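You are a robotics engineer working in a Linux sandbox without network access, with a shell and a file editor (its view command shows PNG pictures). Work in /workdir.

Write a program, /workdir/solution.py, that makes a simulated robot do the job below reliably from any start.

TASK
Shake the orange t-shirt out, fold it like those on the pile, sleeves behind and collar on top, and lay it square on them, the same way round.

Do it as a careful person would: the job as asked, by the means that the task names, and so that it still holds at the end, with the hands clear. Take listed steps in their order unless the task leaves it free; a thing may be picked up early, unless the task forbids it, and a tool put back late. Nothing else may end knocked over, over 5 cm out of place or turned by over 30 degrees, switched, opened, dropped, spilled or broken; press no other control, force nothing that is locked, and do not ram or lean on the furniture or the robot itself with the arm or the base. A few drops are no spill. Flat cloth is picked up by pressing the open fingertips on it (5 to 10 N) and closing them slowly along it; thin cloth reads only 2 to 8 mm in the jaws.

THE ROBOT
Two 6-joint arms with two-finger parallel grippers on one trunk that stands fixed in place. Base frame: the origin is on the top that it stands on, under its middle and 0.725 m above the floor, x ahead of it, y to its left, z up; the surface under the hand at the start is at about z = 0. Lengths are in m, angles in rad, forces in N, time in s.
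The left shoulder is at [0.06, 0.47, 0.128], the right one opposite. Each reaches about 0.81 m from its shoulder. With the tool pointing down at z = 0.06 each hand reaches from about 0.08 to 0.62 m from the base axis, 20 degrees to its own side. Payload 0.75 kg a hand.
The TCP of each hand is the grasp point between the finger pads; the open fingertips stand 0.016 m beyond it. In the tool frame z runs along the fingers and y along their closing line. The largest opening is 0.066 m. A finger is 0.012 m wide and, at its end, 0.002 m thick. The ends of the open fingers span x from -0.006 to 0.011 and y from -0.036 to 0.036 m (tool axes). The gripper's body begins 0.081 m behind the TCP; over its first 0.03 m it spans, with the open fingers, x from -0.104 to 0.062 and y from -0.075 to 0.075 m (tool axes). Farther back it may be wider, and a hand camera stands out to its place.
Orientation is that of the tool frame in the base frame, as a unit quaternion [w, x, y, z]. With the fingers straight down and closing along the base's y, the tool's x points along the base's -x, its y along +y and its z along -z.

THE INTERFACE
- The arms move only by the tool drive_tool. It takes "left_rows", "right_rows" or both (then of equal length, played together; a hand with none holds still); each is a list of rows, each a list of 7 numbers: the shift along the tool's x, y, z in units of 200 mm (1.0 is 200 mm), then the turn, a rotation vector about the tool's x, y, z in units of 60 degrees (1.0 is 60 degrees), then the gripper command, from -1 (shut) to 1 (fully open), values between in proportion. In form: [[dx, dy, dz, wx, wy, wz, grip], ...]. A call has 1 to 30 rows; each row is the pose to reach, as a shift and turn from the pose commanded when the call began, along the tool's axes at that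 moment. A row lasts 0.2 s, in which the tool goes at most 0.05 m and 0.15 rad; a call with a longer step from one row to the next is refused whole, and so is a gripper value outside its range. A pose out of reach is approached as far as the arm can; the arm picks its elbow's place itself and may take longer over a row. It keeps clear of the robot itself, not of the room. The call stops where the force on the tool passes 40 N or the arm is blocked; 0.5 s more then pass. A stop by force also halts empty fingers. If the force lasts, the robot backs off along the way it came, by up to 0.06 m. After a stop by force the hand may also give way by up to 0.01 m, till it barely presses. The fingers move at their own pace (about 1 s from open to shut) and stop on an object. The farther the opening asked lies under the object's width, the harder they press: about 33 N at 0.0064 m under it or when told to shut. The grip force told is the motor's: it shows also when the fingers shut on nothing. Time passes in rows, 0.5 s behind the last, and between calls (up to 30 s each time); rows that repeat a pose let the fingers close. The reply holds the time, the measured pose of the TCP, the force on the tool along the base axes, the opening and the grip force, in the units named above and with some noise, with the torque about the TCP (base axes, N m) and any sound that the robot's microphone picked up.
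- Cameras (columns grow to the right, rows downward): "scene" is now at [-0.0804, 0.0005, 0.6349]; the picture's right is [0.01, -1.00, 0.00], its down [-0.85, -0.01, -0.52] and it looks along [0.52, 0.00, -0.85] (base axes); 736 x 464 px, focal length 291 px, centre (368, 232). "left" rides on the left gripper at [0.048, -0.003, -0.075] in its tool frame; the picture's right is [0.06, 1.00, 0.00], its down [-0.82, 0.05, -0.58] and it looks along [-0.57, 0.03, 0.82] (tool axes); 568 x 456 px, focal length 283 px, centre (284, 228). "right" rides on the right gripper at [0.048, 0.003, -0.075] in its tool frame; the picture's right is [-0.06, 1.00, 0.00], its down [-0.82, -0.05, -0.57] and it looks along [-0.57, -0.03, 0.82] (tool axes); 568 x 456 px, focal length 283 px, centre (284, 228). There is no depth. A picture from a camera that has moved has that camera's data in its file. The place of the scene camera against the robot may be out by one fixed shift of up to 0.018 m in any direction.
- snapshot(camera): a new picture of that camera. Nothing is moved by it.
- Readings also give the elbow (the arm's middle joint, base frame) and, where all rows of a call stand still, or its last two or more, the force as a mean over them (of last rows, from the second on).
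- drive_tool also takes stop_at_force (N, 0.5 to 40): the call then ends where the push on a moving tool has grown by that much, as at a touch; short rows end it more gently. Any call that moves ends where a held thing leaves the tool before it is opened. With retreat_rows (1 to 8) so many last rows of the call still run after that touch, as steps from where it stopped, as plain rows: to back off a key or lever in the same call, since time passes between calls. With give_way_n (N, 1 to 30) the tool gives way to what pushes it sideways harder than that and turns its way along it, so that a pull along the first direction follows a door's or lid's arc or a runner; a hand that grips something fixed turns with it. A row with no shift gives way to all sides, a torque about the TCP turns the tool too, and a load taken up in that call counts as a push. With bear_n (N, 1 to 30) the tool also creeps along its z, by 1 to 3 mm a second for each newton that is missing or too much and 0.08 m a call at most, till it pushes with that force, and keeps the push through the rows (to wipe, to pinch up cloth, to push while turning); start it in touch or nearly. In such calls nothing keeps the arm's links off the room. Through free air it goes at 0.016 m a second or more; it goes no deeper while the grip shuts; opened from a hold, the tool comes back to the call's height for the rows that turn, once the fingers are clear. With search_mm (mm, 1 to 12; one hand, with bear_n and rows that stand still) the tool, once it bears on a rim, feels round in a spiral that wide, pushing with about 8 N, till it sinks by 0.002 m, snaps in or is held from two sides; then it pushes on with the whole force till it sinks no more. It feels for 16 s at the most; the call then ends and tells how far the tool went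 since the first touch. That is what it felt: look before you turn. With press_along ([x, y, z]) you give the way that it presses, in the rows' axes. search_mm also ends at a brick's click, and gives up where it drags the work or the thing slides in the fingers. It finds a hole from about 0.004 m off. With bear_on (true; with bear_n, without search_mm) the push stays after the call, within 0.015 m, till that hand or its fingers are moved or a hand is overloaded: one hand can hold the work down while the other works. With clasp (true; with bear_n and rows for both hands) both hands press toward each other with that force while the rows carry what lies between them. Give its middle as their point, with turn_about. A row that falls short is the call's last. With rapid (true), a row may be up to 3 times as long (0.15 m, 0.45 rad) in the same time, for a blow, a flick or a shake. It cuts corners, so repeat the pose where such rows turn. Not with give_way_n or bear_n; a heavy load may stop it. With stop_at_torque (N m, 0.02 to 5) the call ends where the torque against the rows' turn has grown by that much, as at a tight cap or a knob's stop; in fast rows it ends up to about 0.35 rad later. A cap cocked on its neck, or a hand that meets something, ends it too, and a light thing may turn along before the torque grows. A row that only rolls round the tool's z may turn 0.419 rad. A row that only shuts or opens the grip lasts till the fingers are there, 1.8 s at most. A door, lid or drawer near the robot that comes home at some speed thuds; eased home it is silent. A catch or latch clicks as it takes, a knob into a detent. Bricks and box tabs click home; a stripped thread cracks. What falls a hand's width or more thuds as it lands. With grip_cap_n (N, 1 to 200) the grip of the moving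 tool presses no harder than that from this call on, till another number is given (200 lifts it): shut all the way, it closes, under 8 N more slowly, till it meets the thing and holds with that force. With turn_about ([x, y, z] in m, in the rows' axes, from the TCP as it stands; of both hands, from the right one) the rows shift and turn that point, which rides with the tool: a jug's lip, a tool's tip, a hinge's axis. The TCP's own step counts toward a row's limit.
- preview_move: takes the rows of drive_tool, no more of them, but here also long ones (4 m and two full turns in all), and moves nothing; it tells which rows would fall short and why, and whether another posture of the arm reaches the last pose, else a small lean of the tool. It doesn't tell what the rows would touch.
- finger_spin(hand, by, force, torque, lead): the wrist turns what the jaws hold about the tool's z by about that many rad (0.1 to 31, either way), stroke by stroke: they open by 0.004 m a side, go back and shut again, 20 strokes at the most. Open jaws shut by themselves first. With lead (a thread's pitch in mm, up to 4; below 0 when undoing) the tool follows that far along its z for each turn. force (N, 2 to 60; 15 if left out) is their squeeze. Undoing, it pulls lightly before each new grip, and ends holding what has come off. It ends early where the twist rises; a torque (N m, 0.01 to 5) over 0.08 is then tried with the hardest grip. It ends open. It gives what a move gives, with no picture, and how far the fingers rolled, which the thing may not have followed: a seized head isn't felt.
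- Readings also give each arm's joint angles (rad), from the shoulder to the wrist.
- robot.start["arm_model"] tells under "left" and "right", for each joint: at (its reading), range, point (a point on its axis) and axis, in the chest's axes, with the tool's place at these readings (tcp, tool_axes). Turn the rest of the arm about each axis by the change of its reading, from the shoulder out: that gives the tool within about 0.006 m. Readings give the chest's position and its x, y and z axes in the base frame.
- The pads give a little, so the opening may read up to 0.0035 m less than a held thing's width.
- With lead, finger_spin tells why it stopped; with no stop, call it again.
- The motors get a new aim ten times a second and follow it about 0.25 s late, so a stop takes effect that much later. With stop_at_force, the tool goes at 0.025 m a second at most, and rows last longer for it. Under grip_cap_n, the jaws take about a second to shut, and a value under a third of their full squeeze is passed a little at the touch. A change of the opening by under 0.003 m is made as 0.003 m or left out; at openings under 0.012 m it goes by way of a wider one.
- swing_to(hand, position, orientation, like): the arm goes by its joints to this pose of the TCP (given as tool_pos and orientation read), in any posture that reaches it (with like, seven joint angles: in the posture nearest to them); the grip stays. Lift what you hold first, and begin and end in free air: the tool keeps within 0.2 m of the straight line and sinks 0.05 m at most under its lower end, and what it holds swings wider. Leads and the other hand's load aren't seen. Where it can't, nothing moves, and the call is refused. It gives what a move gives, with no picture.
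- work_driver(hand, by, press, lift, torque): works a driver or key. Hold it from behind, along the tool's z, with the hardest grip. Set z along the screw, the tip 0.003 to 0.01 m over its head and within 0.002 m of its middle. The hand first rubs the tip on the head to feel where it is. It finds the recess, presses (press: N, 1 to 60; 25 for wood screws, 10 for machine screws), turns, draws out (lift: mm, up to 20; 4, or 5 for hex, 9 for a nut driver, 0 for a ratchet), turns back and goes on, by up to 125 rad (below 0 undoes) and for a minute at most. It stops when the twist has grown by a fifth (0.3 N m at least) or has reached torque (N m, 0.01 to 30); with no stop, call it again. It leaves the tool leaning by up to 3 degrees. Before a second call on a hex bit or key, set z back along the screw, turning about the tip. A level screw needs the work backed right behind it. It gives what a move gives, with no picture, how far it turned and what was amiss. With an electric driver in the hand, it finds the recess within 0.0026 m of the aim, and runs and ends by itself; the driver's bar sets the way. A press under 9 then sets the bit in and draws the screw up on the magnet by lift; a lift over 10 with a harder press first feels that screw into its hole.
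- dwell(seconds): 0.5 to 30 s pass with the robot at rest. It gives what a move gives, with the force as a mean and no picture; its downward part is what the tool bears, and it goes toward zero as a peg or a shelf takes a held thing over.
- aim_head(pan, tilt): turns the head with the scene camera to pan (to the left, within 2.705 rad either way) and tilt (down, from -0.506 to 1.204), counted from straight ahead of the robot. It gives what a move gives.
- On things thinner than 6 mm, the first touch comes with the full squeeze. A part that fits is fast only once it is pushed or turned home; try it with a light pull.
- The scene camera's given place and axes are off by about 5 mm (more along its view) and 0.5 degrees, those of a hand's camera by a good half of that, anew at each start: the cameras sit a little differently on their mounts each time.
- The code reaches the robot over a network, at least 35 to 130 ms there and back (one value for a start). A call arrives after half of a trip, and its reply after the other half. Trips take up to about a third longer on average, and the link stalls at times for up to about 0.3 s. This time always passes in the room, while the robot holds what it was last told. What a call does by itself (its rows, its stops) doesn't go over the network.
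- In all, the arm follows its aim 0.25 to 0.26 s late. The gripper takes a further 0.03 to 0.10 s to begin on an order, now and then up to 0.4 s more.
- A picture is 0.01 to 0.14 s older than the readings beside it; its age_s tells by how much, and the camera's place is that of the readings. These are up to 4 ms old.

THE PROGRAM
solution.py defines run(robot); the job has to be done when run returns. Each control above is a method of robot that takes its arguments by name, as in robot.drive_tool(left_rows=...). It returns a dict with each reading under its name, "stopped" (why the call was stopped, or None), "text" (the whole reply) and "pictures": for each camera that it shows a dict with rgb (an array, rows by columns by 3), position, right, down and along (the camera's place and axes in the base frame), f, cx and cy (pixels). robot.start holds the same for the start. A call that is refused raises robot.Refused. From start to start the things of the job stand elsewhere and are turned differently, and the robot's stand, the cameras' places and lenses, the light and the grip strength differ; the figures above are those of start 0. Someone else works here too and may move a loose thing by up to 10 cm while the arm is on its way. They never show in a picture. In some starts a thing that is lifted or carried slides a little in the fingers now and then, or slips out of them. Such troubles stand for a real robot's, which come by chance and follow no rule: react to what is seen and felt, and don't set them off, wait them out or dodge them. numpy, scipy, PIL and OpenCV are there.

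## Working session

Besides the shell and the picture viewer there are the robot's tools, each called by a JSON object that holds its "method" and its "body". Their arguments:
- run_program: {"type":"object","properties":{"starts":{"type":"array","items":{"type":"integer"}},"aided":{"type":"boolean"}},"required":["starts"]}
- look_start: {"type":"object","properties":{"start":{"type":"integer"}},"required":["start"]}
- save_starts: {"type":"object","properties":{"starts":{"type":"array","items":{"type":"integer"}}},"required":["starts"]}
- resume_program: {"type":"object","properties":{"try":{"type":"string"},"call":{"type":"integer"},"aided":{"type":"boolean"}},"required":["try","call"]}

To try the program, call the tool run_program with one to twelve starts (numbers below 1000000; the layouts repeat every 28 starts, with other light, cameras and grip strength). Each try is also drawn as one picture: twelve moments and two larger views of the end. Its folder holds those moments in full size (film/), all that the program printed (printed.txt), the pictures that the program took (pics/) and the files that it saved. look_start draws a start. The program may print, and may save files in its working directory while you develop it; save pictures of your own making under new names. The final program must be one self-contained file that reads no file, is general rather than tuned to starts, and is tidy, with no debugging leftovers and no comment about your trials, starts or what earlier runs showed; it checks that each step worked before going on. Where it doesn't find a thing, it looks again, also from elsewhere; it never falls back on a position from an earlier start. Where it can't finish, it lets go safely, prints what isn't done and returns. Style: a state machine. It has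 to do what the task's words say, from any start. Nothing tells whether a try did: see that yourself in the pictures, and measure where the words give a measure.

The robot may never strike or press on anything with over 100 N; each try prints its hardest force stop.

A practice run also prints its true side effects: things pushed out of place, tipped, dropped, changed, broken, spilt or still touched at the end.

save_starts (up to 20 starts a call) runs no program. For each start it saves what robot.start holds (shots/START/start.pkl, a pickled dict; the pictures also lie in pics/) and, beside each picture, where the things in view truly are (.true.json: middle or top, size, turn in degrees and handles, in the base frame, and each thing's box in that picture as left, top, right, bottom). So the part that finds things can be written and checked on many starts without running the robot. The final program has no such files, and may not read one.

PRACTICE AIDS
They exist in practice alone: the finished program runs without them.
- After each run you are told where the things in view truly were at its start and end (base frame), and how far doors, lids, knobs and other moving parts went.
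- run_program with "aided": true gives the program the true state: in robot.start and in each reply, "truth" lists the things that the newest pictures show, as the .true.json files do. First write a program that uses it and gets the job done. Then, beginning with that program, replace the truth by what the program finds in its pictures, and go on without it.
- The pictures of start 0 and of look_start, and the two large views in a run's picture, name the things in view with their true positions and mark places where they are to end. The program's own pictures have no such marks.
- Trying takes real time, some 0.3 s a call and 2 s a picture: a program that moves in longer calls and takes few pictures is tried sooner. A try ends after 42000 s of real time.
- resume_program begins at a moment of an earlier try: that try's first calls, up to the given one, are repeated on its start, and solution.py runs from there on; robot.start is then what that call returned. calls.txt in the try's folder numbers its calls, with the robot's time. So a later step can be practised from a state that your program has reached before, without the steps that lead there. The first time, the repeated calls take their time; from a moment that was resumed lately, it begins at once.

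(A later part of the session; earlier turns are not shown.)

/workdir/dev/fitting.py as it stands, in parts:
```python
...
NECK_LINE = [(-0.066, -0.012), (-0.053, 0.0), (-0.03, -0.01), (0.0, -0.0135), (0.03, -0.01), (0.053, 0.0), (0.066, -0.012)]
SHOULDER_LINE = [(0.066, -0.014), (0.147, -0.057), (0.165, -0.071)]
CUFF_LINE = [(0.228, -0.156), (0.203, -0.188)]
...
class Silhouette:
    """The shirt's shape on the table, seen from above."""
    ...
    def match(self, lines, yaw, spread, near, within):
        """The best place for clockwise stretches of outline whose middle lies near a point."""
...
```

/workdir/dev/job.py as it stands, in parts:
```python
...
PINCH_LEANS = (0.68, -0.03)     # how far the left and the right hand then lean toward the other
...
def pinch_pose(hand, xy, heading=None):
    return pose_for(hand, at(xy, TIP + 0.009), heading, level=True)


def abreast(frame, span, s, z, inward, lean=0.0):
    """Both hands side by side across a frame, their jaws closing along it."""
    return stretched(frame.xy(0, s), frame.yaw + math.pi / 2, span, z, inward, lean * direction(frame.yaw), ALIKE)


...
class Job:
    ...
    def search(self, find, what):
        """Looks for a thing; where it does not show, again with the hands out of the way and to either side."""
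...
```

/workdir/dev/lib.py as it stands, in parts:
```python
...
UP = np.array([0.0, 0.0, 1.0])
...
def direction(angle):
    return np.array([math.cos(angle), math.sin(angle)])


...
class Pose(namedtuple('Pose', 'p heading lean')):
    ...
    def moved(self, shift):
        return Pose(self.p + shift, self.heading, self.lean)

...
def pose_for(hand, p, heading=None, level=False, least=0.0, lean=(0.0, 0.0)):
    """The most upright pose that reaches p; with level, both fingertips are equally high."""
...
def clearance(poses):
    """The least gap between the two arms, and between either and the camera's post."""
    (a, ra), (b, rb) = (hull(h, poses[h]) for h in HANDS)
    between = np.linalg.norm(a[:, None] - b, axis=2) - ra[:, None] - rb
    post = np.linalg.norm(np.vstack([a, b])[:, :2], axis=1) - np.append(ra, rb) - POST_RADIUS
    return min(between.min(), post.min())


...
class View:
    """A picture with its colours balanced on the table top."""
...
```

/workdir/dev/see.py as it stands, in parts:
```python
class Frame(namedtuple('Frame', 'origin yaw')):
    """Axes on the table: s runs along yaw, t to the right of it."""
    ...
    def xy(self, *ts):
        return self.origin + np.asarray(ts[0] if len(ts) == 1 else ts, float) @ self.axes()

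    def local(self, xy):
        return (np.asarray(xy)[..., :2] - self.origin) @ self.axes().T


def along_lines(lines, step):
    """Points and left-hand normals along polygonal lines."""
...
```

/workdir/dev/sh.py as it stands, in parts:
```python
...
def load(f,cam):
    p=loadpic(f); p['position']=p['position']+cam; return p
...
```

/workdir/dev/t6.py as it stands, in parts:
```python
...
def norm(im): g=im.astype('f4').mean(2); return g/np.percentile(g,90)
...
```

View /workdir/dev/o.png

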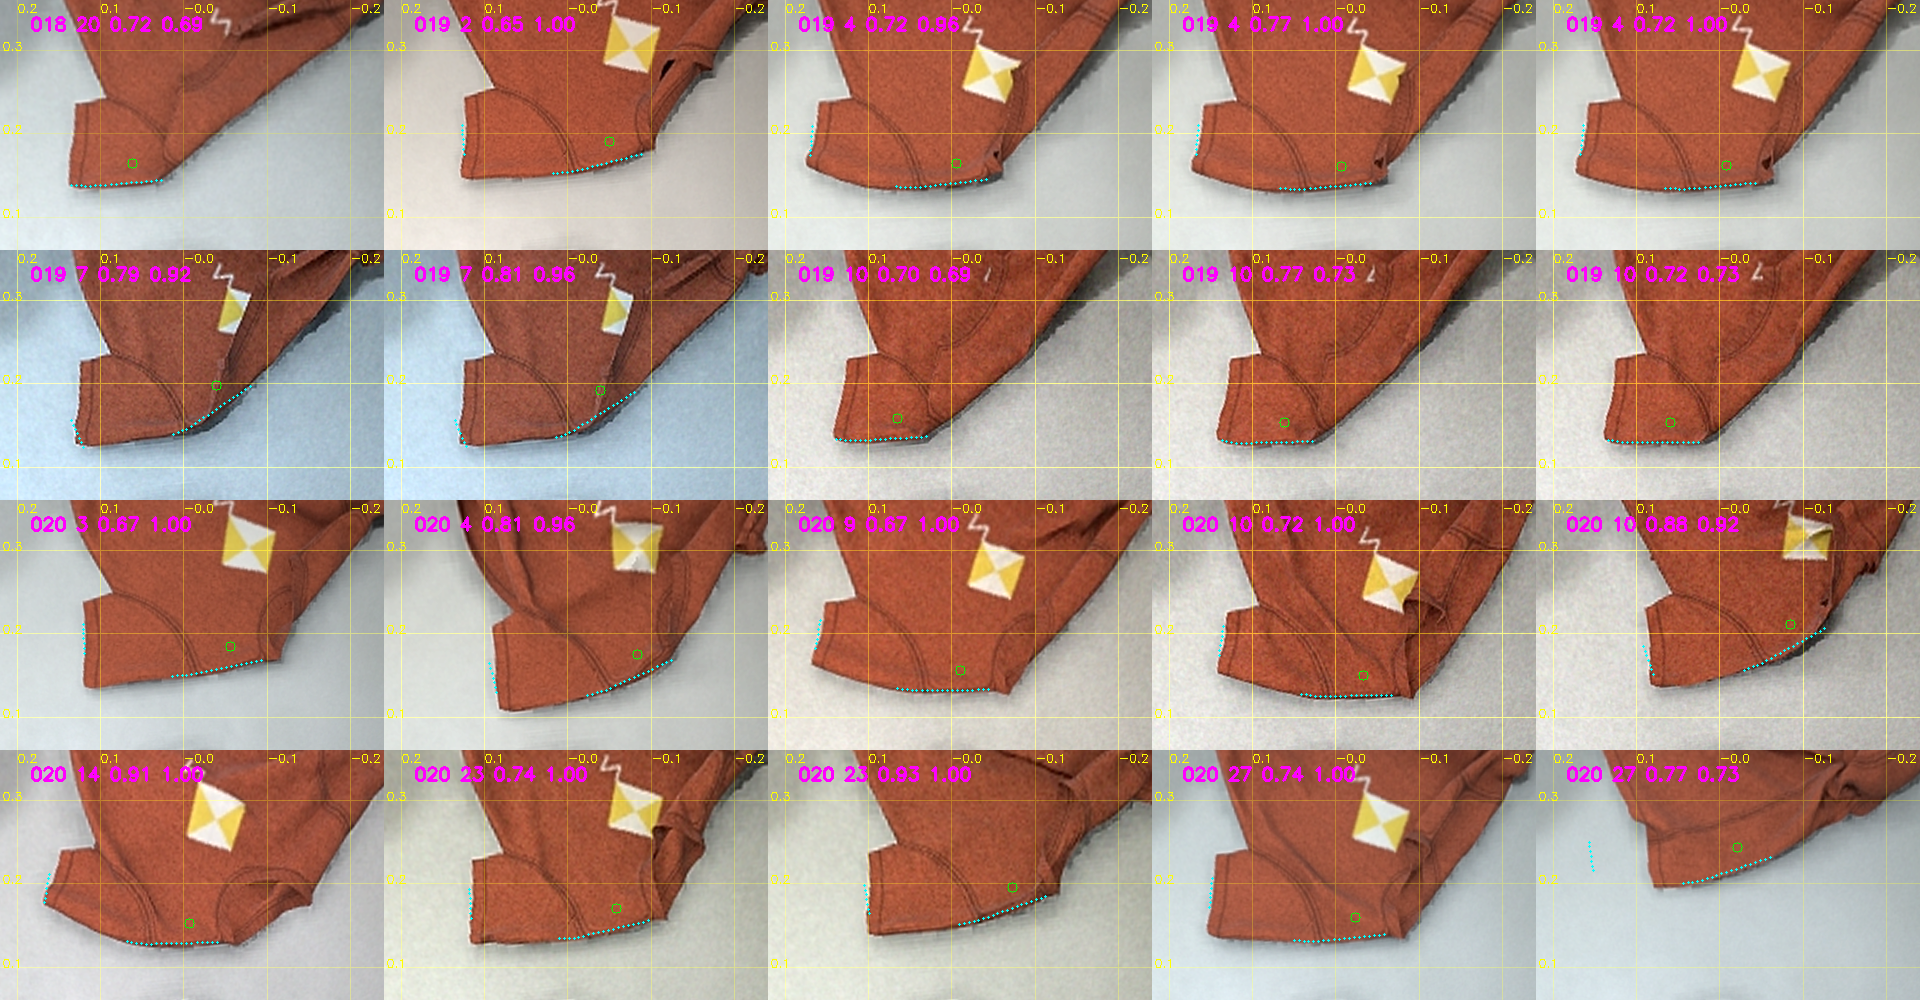

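```bash
cd /workdir/dev; cat > yk3.py <<'E'
from fr import *
import pickle
log=lambda *a:None
exec(open('lib.py').read()); exec(open('see.py').read()); exec(open('fitting.py').read())
R=math.radians; dd=[]
for run,s,t,f,cam,o in pickle.load(open('yk.pkl','rb')):
    p=load(f,cam); sh=Silhouette(View(p))
    n=sh.match([SHOULDER_LINE,CUFF_LINE],R(212),R(27),(0.15,0.05),0.08)
    line=[NECK_LINE,SHOULDER_LINE]; m=sh.match(line,n.frame.yaw,R(8),n.frame.xy(along_lines(line,.006)[0].mean(0)),0.025)
    if m.quality<.94: continue
    H=np.array((0.087,-0.025)); ts=n.frame.local(sh.points); k=ts[:,1]>-.2
    corner=sh.points[k][np.argmax(ts[k]@direction(R(5)))]
    dd.append((np.linalg.norm(corner-m.frame.xy(H)),m.frame.local(n.frame.xy(H))[0]-H[0],m.frame.local(o['neck'])[0] if o else 0, math.degrees(n.frame.yaw)))
    if abs(dd[-1][1])>.008: print(run,s,t,dd[-1],m.quality,n.quality)
dd=np.array(dd); print(len(dd),dd.mean(0),dd.std(0)); print(np.sort(dd[:,0]).round(3)); print(np.corrcoef(dd.T).round(2))
E
python3 yk3.py
```

```text
018 13 lay_by_diagonal (np.float64(0.1718309255937468), np.float64(-0.014496109267072024), np.float64(0.0037558868401981757), 220.82203359504425) 0.9534883720930233 0.9230769230769231
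019 6 take_shoulder (np.float64(0.19120896045123204), np.float64(-0.014815293978206329), np.float64(0.0014866727285154874), 198.591444528262) 1.0 0.8846153846153846
45 [ 1.91800683e-01 -1.63104666e-04  4.55536444e-04  2.12216069e+02] [4.17942212e-03 4.70631379e-03 2.33333359e-03 7.30242606e+00]
[0.172 0.185 0.187 0.188 0.188 0.188 0.188 0.189 0.189 0.19  0.19  0.19
 0.19  0.191 0.191 0.191 0.191 0.191 0.192 0.192 0.192 0.192 0.192 0.192
 0.192 0.192 0.193 0.193 0.193 0.194 0.194 0.194 0.194 0.195 0.195 0.195
 0.195 0.195 0.195 0.195 0.196 0.196 0.197 0.197 0.198]
[[ 1.    0.76 -0.32 -0.55]
 [ 0.76  1.   -0.32 -0.44]
 [-0.32 -0.32  1.    0.58]
 [-0.55 -0.44  0.58  1.  ]]
```

```bash
cd /workdir/dev; grep -B8 -m1 GAPS ../runs/020_start14/log.txt | cut -c1-230; grep -E '^AT' ../runs/020_start{0,3,10,13,22,24}/log.txt | cut -c12-120; python3 - <<'E'
import pickle,re,glob,numpy as np,math
for d in sorted(glob.glob('/workdir/runs/020_start*')):
    rec=pickle.load(open(d+'/rec.pkl','rb')); T=[x for r in rec for x in (r[3].get('truth') or []) if 'teal' in x['name']][0]
    e=[float(x) for x in re.findall(r'-?\d+\.\d*',re.search(r'PILE.*',open(d+'/log.txt').read())[0])]
    a=math.radians(46); A=np.array([[math.sin(a),-math.cos(a)],[math.cos(a),math.sin(a)]])
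    print(d[-7:],T['centre'],(1e3*A@(np.array(e[:2])-T['centre'][:2])).round(),round(e[2],1),{k:v for k,v in T.items() if k in('size','turn','yaw','yaw_deg','turn_deg')})
print(T)
E
cat fake.py
```

```text
  #7 t=8.8 (165s) n=7 rapid | l [0.21, -0.036, 0.408] F[-2.8, 10.4, -8.0] w0.0036 | r [0.2, -0.401, 0.24] F[2.1, 3.5, 3.4] w0.0399 
  #8 t=11.1 (246s) n=5 rapid | l [0.21, -0.04, 0.411] F[-2.8, 13.1, -11.6] w0.0036 
LOOK find_tips
  #9 snap scene [[0.22, 0.029, 0.139], [0.202, -0.031, 0.161], [0.221, -0.079, 0.199], [0.182, -0.046, 0.125]] [0.224, -0.047, 0.247] 0.14
LENGTH 0.37
  #10 t=13.6 (342s) n=8 rapid | l [0.212, 0.268, 0.147] F[3.5, -5.9, 1.1] w0.0036 
LOOK find_tips1
  #11 snap scene [[0.21, 0.203, 0.002], [0.186, 0.179, 0.002], [0.231, 0.135, 0.001], [0.145, 0.129, 0.001]] [0.207, 0.187, 0.02] 0.16
GAPS [ 0.242  0.242  0.211  0.149  0.097  0.065  0.059 -0.004]
_start0/log.txt:AT [-0.051 -0.136  0.251] [ 0.049 -0.137  0.26 ] 0.107
_start0/log.txt:AT [-0.051 -0.063  0.184] [ 0.051 -0.07   0.18 ] 0.107
_start0/log.txt:AT [-0.052  0.019  0.103] [0.051 0.019 0.11 ] 0.107
_start0/log.txt:AT [-0.051  0.089  0.071] [0.053 0.085 0.057] 0.107
_start0/log.txt:AT [-0.051 -0.138  0.259] [ 0.05  -0.138  0.258] 0.107
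_start0/log.txt:AT [-0.048 -0.065  0.191] [ 0.054 -0.07   0.181] 0.107
_start0/log.txt:AT [-0.046  0.018  0.113] [0.052 0.016 0.11 ] 0.107
_start0/log.txt:AT [-0.047  0.082  0.064] [0.051 0.085 0.058] 0.107
_start3/log.txt:AT [-0.055 -0.135  0.249] [ 0.053 -0.135  0.258] 0.117
_start3/log.txt:AT [-0.055 -0.064  0.183] [ 0.055 -0.068  0.179] 0.117
_start3/log.txt:AT [-0.053  0.02   0.101] [0.054 0.016 0.109] 0.117
_start3/log.txt:AT [-0.056  0.088  0.069] [0.051 0.086 0.059] 0.117
_start10/log.txt:AT [-0.053 -0.136  0.252] [ 0.052 -0.134  0.257] 0.109
_start10/log.txt:AT [-0.053 -0.066  0.174] [ 0.053 -0.07   0.178] 0.109
_start10/log.txt:AT [-0.055  0.022  0.118] [0.051 0.02  0.11 ] 0.109
_start10/log.txt:AT [-0.055  0.086  0.07 ] [0.051 0.087 0.062] 0.109
_start13/log.txt:AT [-0.055 -0.137  0.252] [ 0.054 -0.135  0.259] 0.112
_start13/log.txt:AT [-0.055 -0.066  0.173] [ 0.055 -0.068  0.176] 0.112
_start13/log.txt:AT [-0.058  0.02   0.114] [0.054 0.02  0.11 ] 0.112
_start13/log.txt:AT [-0.055  0.086  0.07 ] [0.055 0.087 0.059] 0.112
_start22/log.txt:AT [-0.053 -0.136  0.249] [ 0.048 -0.137  0.26 ] 0.106
_start22/log.txt:AT [-0.053 -0.061  0.185] [ 0.053 -0.069  0.178] 0.106
_start22/log.txt:AT [-0.053  0.021  0.103] [0.053 0.018 0.11 ] 0.106
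_start22/log.txt:AT [-0.054  0.087  0.071] [0.052 0.086 0.057] 0.106
_start24/log.txt:AT [-0.055 -0.138  0.251] [ 0.053 -0.135  0.256] 0.106
_start24/log.txt:AT [-0.052 -0.062  0.174] [ 0.056 -0.068  0.18 ] 0.106
_start24/log.txt:AT [-0.054  0.022  0.118] [0.054 0.017 0.11 ] 0.106
_start24/log.txt:AT [-0.054  0.088  0.067] [0.053 0.086 0.059] 0.106
_start0 [0.48, -0.131, 0.031] [ 4. -1.] 44.0 {'size': [0.189, 0.229, 0.021], 'yaw': 136.0}
start10 [0.48, -0.06, 0.031] [1. 1.] 42.5 {'size': [0.189, 0.229, 0.021], 'yaw': 136.0}
start13 [0.48, -0.06, 0.031] [4. 3.] 42.5 {'size': [0.189, 0.229, 0.021], 'yaw': 136.0}
start14 [0.48, -0.131, 0.031] [4. 2.] 43.0 {'size': [0.189, 0.229, 0.021], 'yaw': 136.0}
start22 [0.48, -0.131, 0.031] [0. 0.] 46.5 {'size': [0.189, 0.229, 0.021], 'yaw': 136.0}
start23 [0.48, -0.131, 0.031] [2. 3.] 45.0 {'size': [0.189, 0.229, 0.021], 'yaw': 136.0}
start24 [0.48, -0.06, 0.031] [1. 1.] 45.0 {'size': [0.189, 0.229, 0.021], 'yaw': 136.0}
start27 [0.48, -0.131, 0.031] [0. 3.] 43.5 {'size': [0.189, 0.229, 0.021], 'yaw': 136.0}
_start3 [0.48, -0.131, 0.031] [0. 4.] 45.0 {'size': [0.189, 0.229, 0.021], 'yaw': 136.0}
_start4 [0.48, -0.131, 0.031] [-3.  6.] 43.5 {'size': [0.189, 0.229, 0.021], 'yaw': 136.0}
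_start7 [0.48, -0.06, 0.031] [-5.  1.] 45.0 {'size': [0.189, 0.229, 0.021], 'yaw': 136.0}
_start9 [0.48, -0.131, 0.031] [3. 1.] 45.0 {'size': [0.189, 0.229, 0.021], 'yaw': 136.0}
{'name': 'folded teal t-shirt', 'centre': [0.48, -0.131, 0.031], 'size': [0.189, 0.229, 0.021], 'yaw': 136.0, 'tilt': 0, 'foot_top_z': [0.021, 0.042]}
"""Dry-run robot: checks row limits, reach, joint limits and clearances."""
import numpy as np, pickle, math
from scipy.spatial.transform import Rotation as Rot
from kin import ik, SH
class Refused(Exception): pass
def spheres(h,p,R):
    M=R.as_matrix(); out=[]
    for loc,r in [((0,0,0),.015),((0,0,-.04),.03),((0,.045,-.1),.033),((0,-.045,-.1),.033),((-.078,0,-.12),.034),((.045,0,-.085),.022),((0,0,-.14),.04),((0,0,-.2),.04)]:
        out.append((p+M@np.array(loc),r))
    w=p-0.2*M[:,2]; d=w-SH[h]; rr=np.hypot(d[0],d[1]); D=min(np.linalg.norm(d),.605)
    up=np.arctan2(d[2],rr)+np.arccos((.306**2+D*D-.09)/(2*.306*D)); e=SH[h]+.306*np.array([np.cos(up)*d[0]/rr,np.cos(up)*d[1]/rr,np.sin(up)])
    for t in np.linspace(0,1,7): out.append((e+t*(w-e),.04))
    return np.array([o[0] for o in out]),np.array([o[1] for o in out])
class Fake:
    Refused=Refused
    def __init__(s,sid=0,pics=None):
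        s.start=pickle.load(open(f'/workdir/shots/{sid}/start.pkl','rb')); s.pics=pics; s.st=dict(s.start); s.clock=0; s.wall=.62; s.n=0
        s.p={h:np.array(s.start[h+'_tool_pos']) for h in SH}
        s.R={h:Rot.from_quat(np.roll(s.start[h+'_orientation'],-1)) for h in SH}
    def rep(s):
        s.n+=1
        for h in SH:
            s.st[h+'_tool_pos']=s.p[h].tolist(); s.st[h+'_orientation']=np.roll(s.R[h].as_quat(),1).tolist()
            s.st[h+'_force']=[0,0,0]; s.st[h+'_moment']=[0,0,0]
        s.st['clock']=round(s.clock,1); s.st['stopped']=None
        return dict(s.st)
    def aim_head(s,**k): s.clock+=1; return s.rep()
    def dwell(s,seconds): s.clock+=seconds; return s.rep()
    def snapshot(s,camera):
        r=s.rep()
        if s.pics: r['pictures']={camera:s.pics(camera)}
        return r
    def drive_tool(s,**k):
        hs=[h for h in SH if h+'_rows' in k]; n=len(k[hs[0]+'_rows']); assert n<=30
        p0=dict(s.p); R0=dict(s.R); m=3 if k.get('rapid') else 1; worst={}
        def note(key,val,lim):
            if val<lim: worst[key]=min(worst.get(key,9),round(float(val),3))
        for i in range(n):
            for h in hs:
                r=np.array(k[h+'_rows'][i]); p=p0[h]+R0[h].apply(r[:3]*.2); R=R0[h]*Rot.from_rotvec(r[3:6]*np.pi/3)
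                if np.linalg.norm(p-s.p[h])>.05*m+1e-9 or (R*s.R[h].inv()).magnitude()>.15*m+1e-9: raise Refused(f'row {i} {h}')
                s.p[h]=p; s.R[h]=R; s.st[h+'_width']=max(0.006,(r[6]+1)*.033)
                q=ik(h,p,R); note(h+' reach',.606-q['d'],.012)
                if 'q' in q:
                    note(h+' pitch',q['q'][4],.25); note(h+' pitchmax',2.19-q['q'][4],.05); note(h+' roll',3.0-abs(q['q'][5]),.2); note(h+' elbow',3.1-q['q'][2],.1)
            S={h:spheres(h,s.p[h],s.R[h]) for h in SH}
            note('hands',(np.linalg.norm(S['left'][0][:,None]-S['right'][0][None],axis=2)-S['left'][1][:,None]-S['right'][1][None]).min(),.025)
            for h in hs:
                c,r=S[h]
                note(h+' post',(np.hypot(c[:,0]+.08*np.clip(c[:,2]-.0,0,1)/.63*0.5,c[:,1])-r-.025).min(),.025)
                note(h+' wall',(s.wall-(c[:,0]-c[:,1])/2**.5-r).min(),.02)
                if hasattr(s,'pile'):
                    e=np.maximum(np.column_stack([abs(s.pile.local(c))-(.095,.115),c[:,2]-.042]),0); note(h+' pile',(np.linalg.norm(e,axis=1)-r)[1:].min(),.012)
                note(h+' table',(c[2:,2]-r[2:]).min(),.015)
                b=np.linalg.norm(c[:8]-(SH[h]*[1,1,.4]),axis=1)-r[:8]-.1; note(h+' base',b.min(),.02)
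        s.clock+=.2*n+.6
        if 'bear_n' in k:
            for h in hs: s.p[h]=s.p[h]-[0,0,.011]
        if worst: print('  call',s.n+1,worst,{h:np.round(s.p[h],2).tolist() for h in hs})
        return s.rep()
```

```bash
cd /workdir/dev; cat > t11.py <<'E'
log=lambda *a:None; V={}
for f in('lib','see','fitting','job'): exec(open(f+'.py').read())
for y in (-0.1,-0.05,0,0.05,0.1,0.15,0.2):
    out=[]
    for x in (0.06,0.07,0.08,0.09,0.1,0.11,0.12,0.13,0.14):
        q=pinch_pose('right',(x,y)); L=pose_for('left',[0.21,0.27,0.147])
        out.append(min(clearance({'left':L,'right':q}),clearance({'left':L,'right':q.moved(0.06*UP)})))
    print(y,np.round(out,3))
print('strip')
for o in ((0.21,-0.034),(0.225,-0.035),(0.218,-0.018),(0.232,-0.003),(0.224,-0.019),(0.239,-0.02)):
  print(o,[round(clearance(abreast(Frame(np.array(o),R(a)),sp,0.007,0.012,PINCH_LEANS)),3) for a in (60,66) for sp in(0.075,0.085,0.1)])
E
python3 t11.py; COLS=4 RES=0.0018 python3 sh.py 020 find_tips1,find_tips3 14,3,10,27
```

```text
-0.1 [0.005 0.016 0.028 0.04  0.052 0.057 0.062 0.068 0.075]
-0.05 [-0.006 -0.003  0.002  0.008  0.014  0.022  0.03   0.039  0.047]
0 [-0.042 -0.032 -0.022 -0.012 -0.002  0.008  0.019  0.029  0.039]
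0.05 [-0.006 -0.001  0.005  0.011  0.019  0.027  0.036  0.045  0.054]
0.1 [-0.002  0.006  0.013  0.021  0.029  0.031  0.025  0.02   0.016]
0.15 [-0.002  0.005  0.012  0.019  0.024  0.016  0.008  0.001 -0.002]
0.2 [-0.003  0.003  0.01   0.017  0.016  0.009  0.    -0.007 -0.014]
strip
(0.21, -0.034) [np.float64(0.021), np.float64(0.02), np.float64(0.019), np.float64(0.004), np.float64(0.002), np.float64(-0.001)]
(0.225, -0.035) [np.float64(0.022), np.float64(0.03), np.float64(0.028), np.float64(0.016), np.float64(0.013), np.float64(0.01)]
(0.218, -0.018) [np.float64(0.022), np.float64(0.031), np.float64(0.035), np.float64(0.021), np.float64(0.019), np.float64(0.017)]
(0.232, -0.003) [np.float64(0.022), np.float64(0.031), np.float64(0.044), np.float64(0.022), np.float64(0.031), np.float64(0.037)]
(0.224, -0.019) [np.float64(0.022), np.float64(0.031), np.float64(0.039), np.float64(0.022), np.float64(0.023), np.float64(0.02)]
(0.239, -0.02) [np.float64(0.022), np.float64(0.031), np.float64(0.044), np.float64(0.022), np.float64(0.031), np.float64(0.03)]
```

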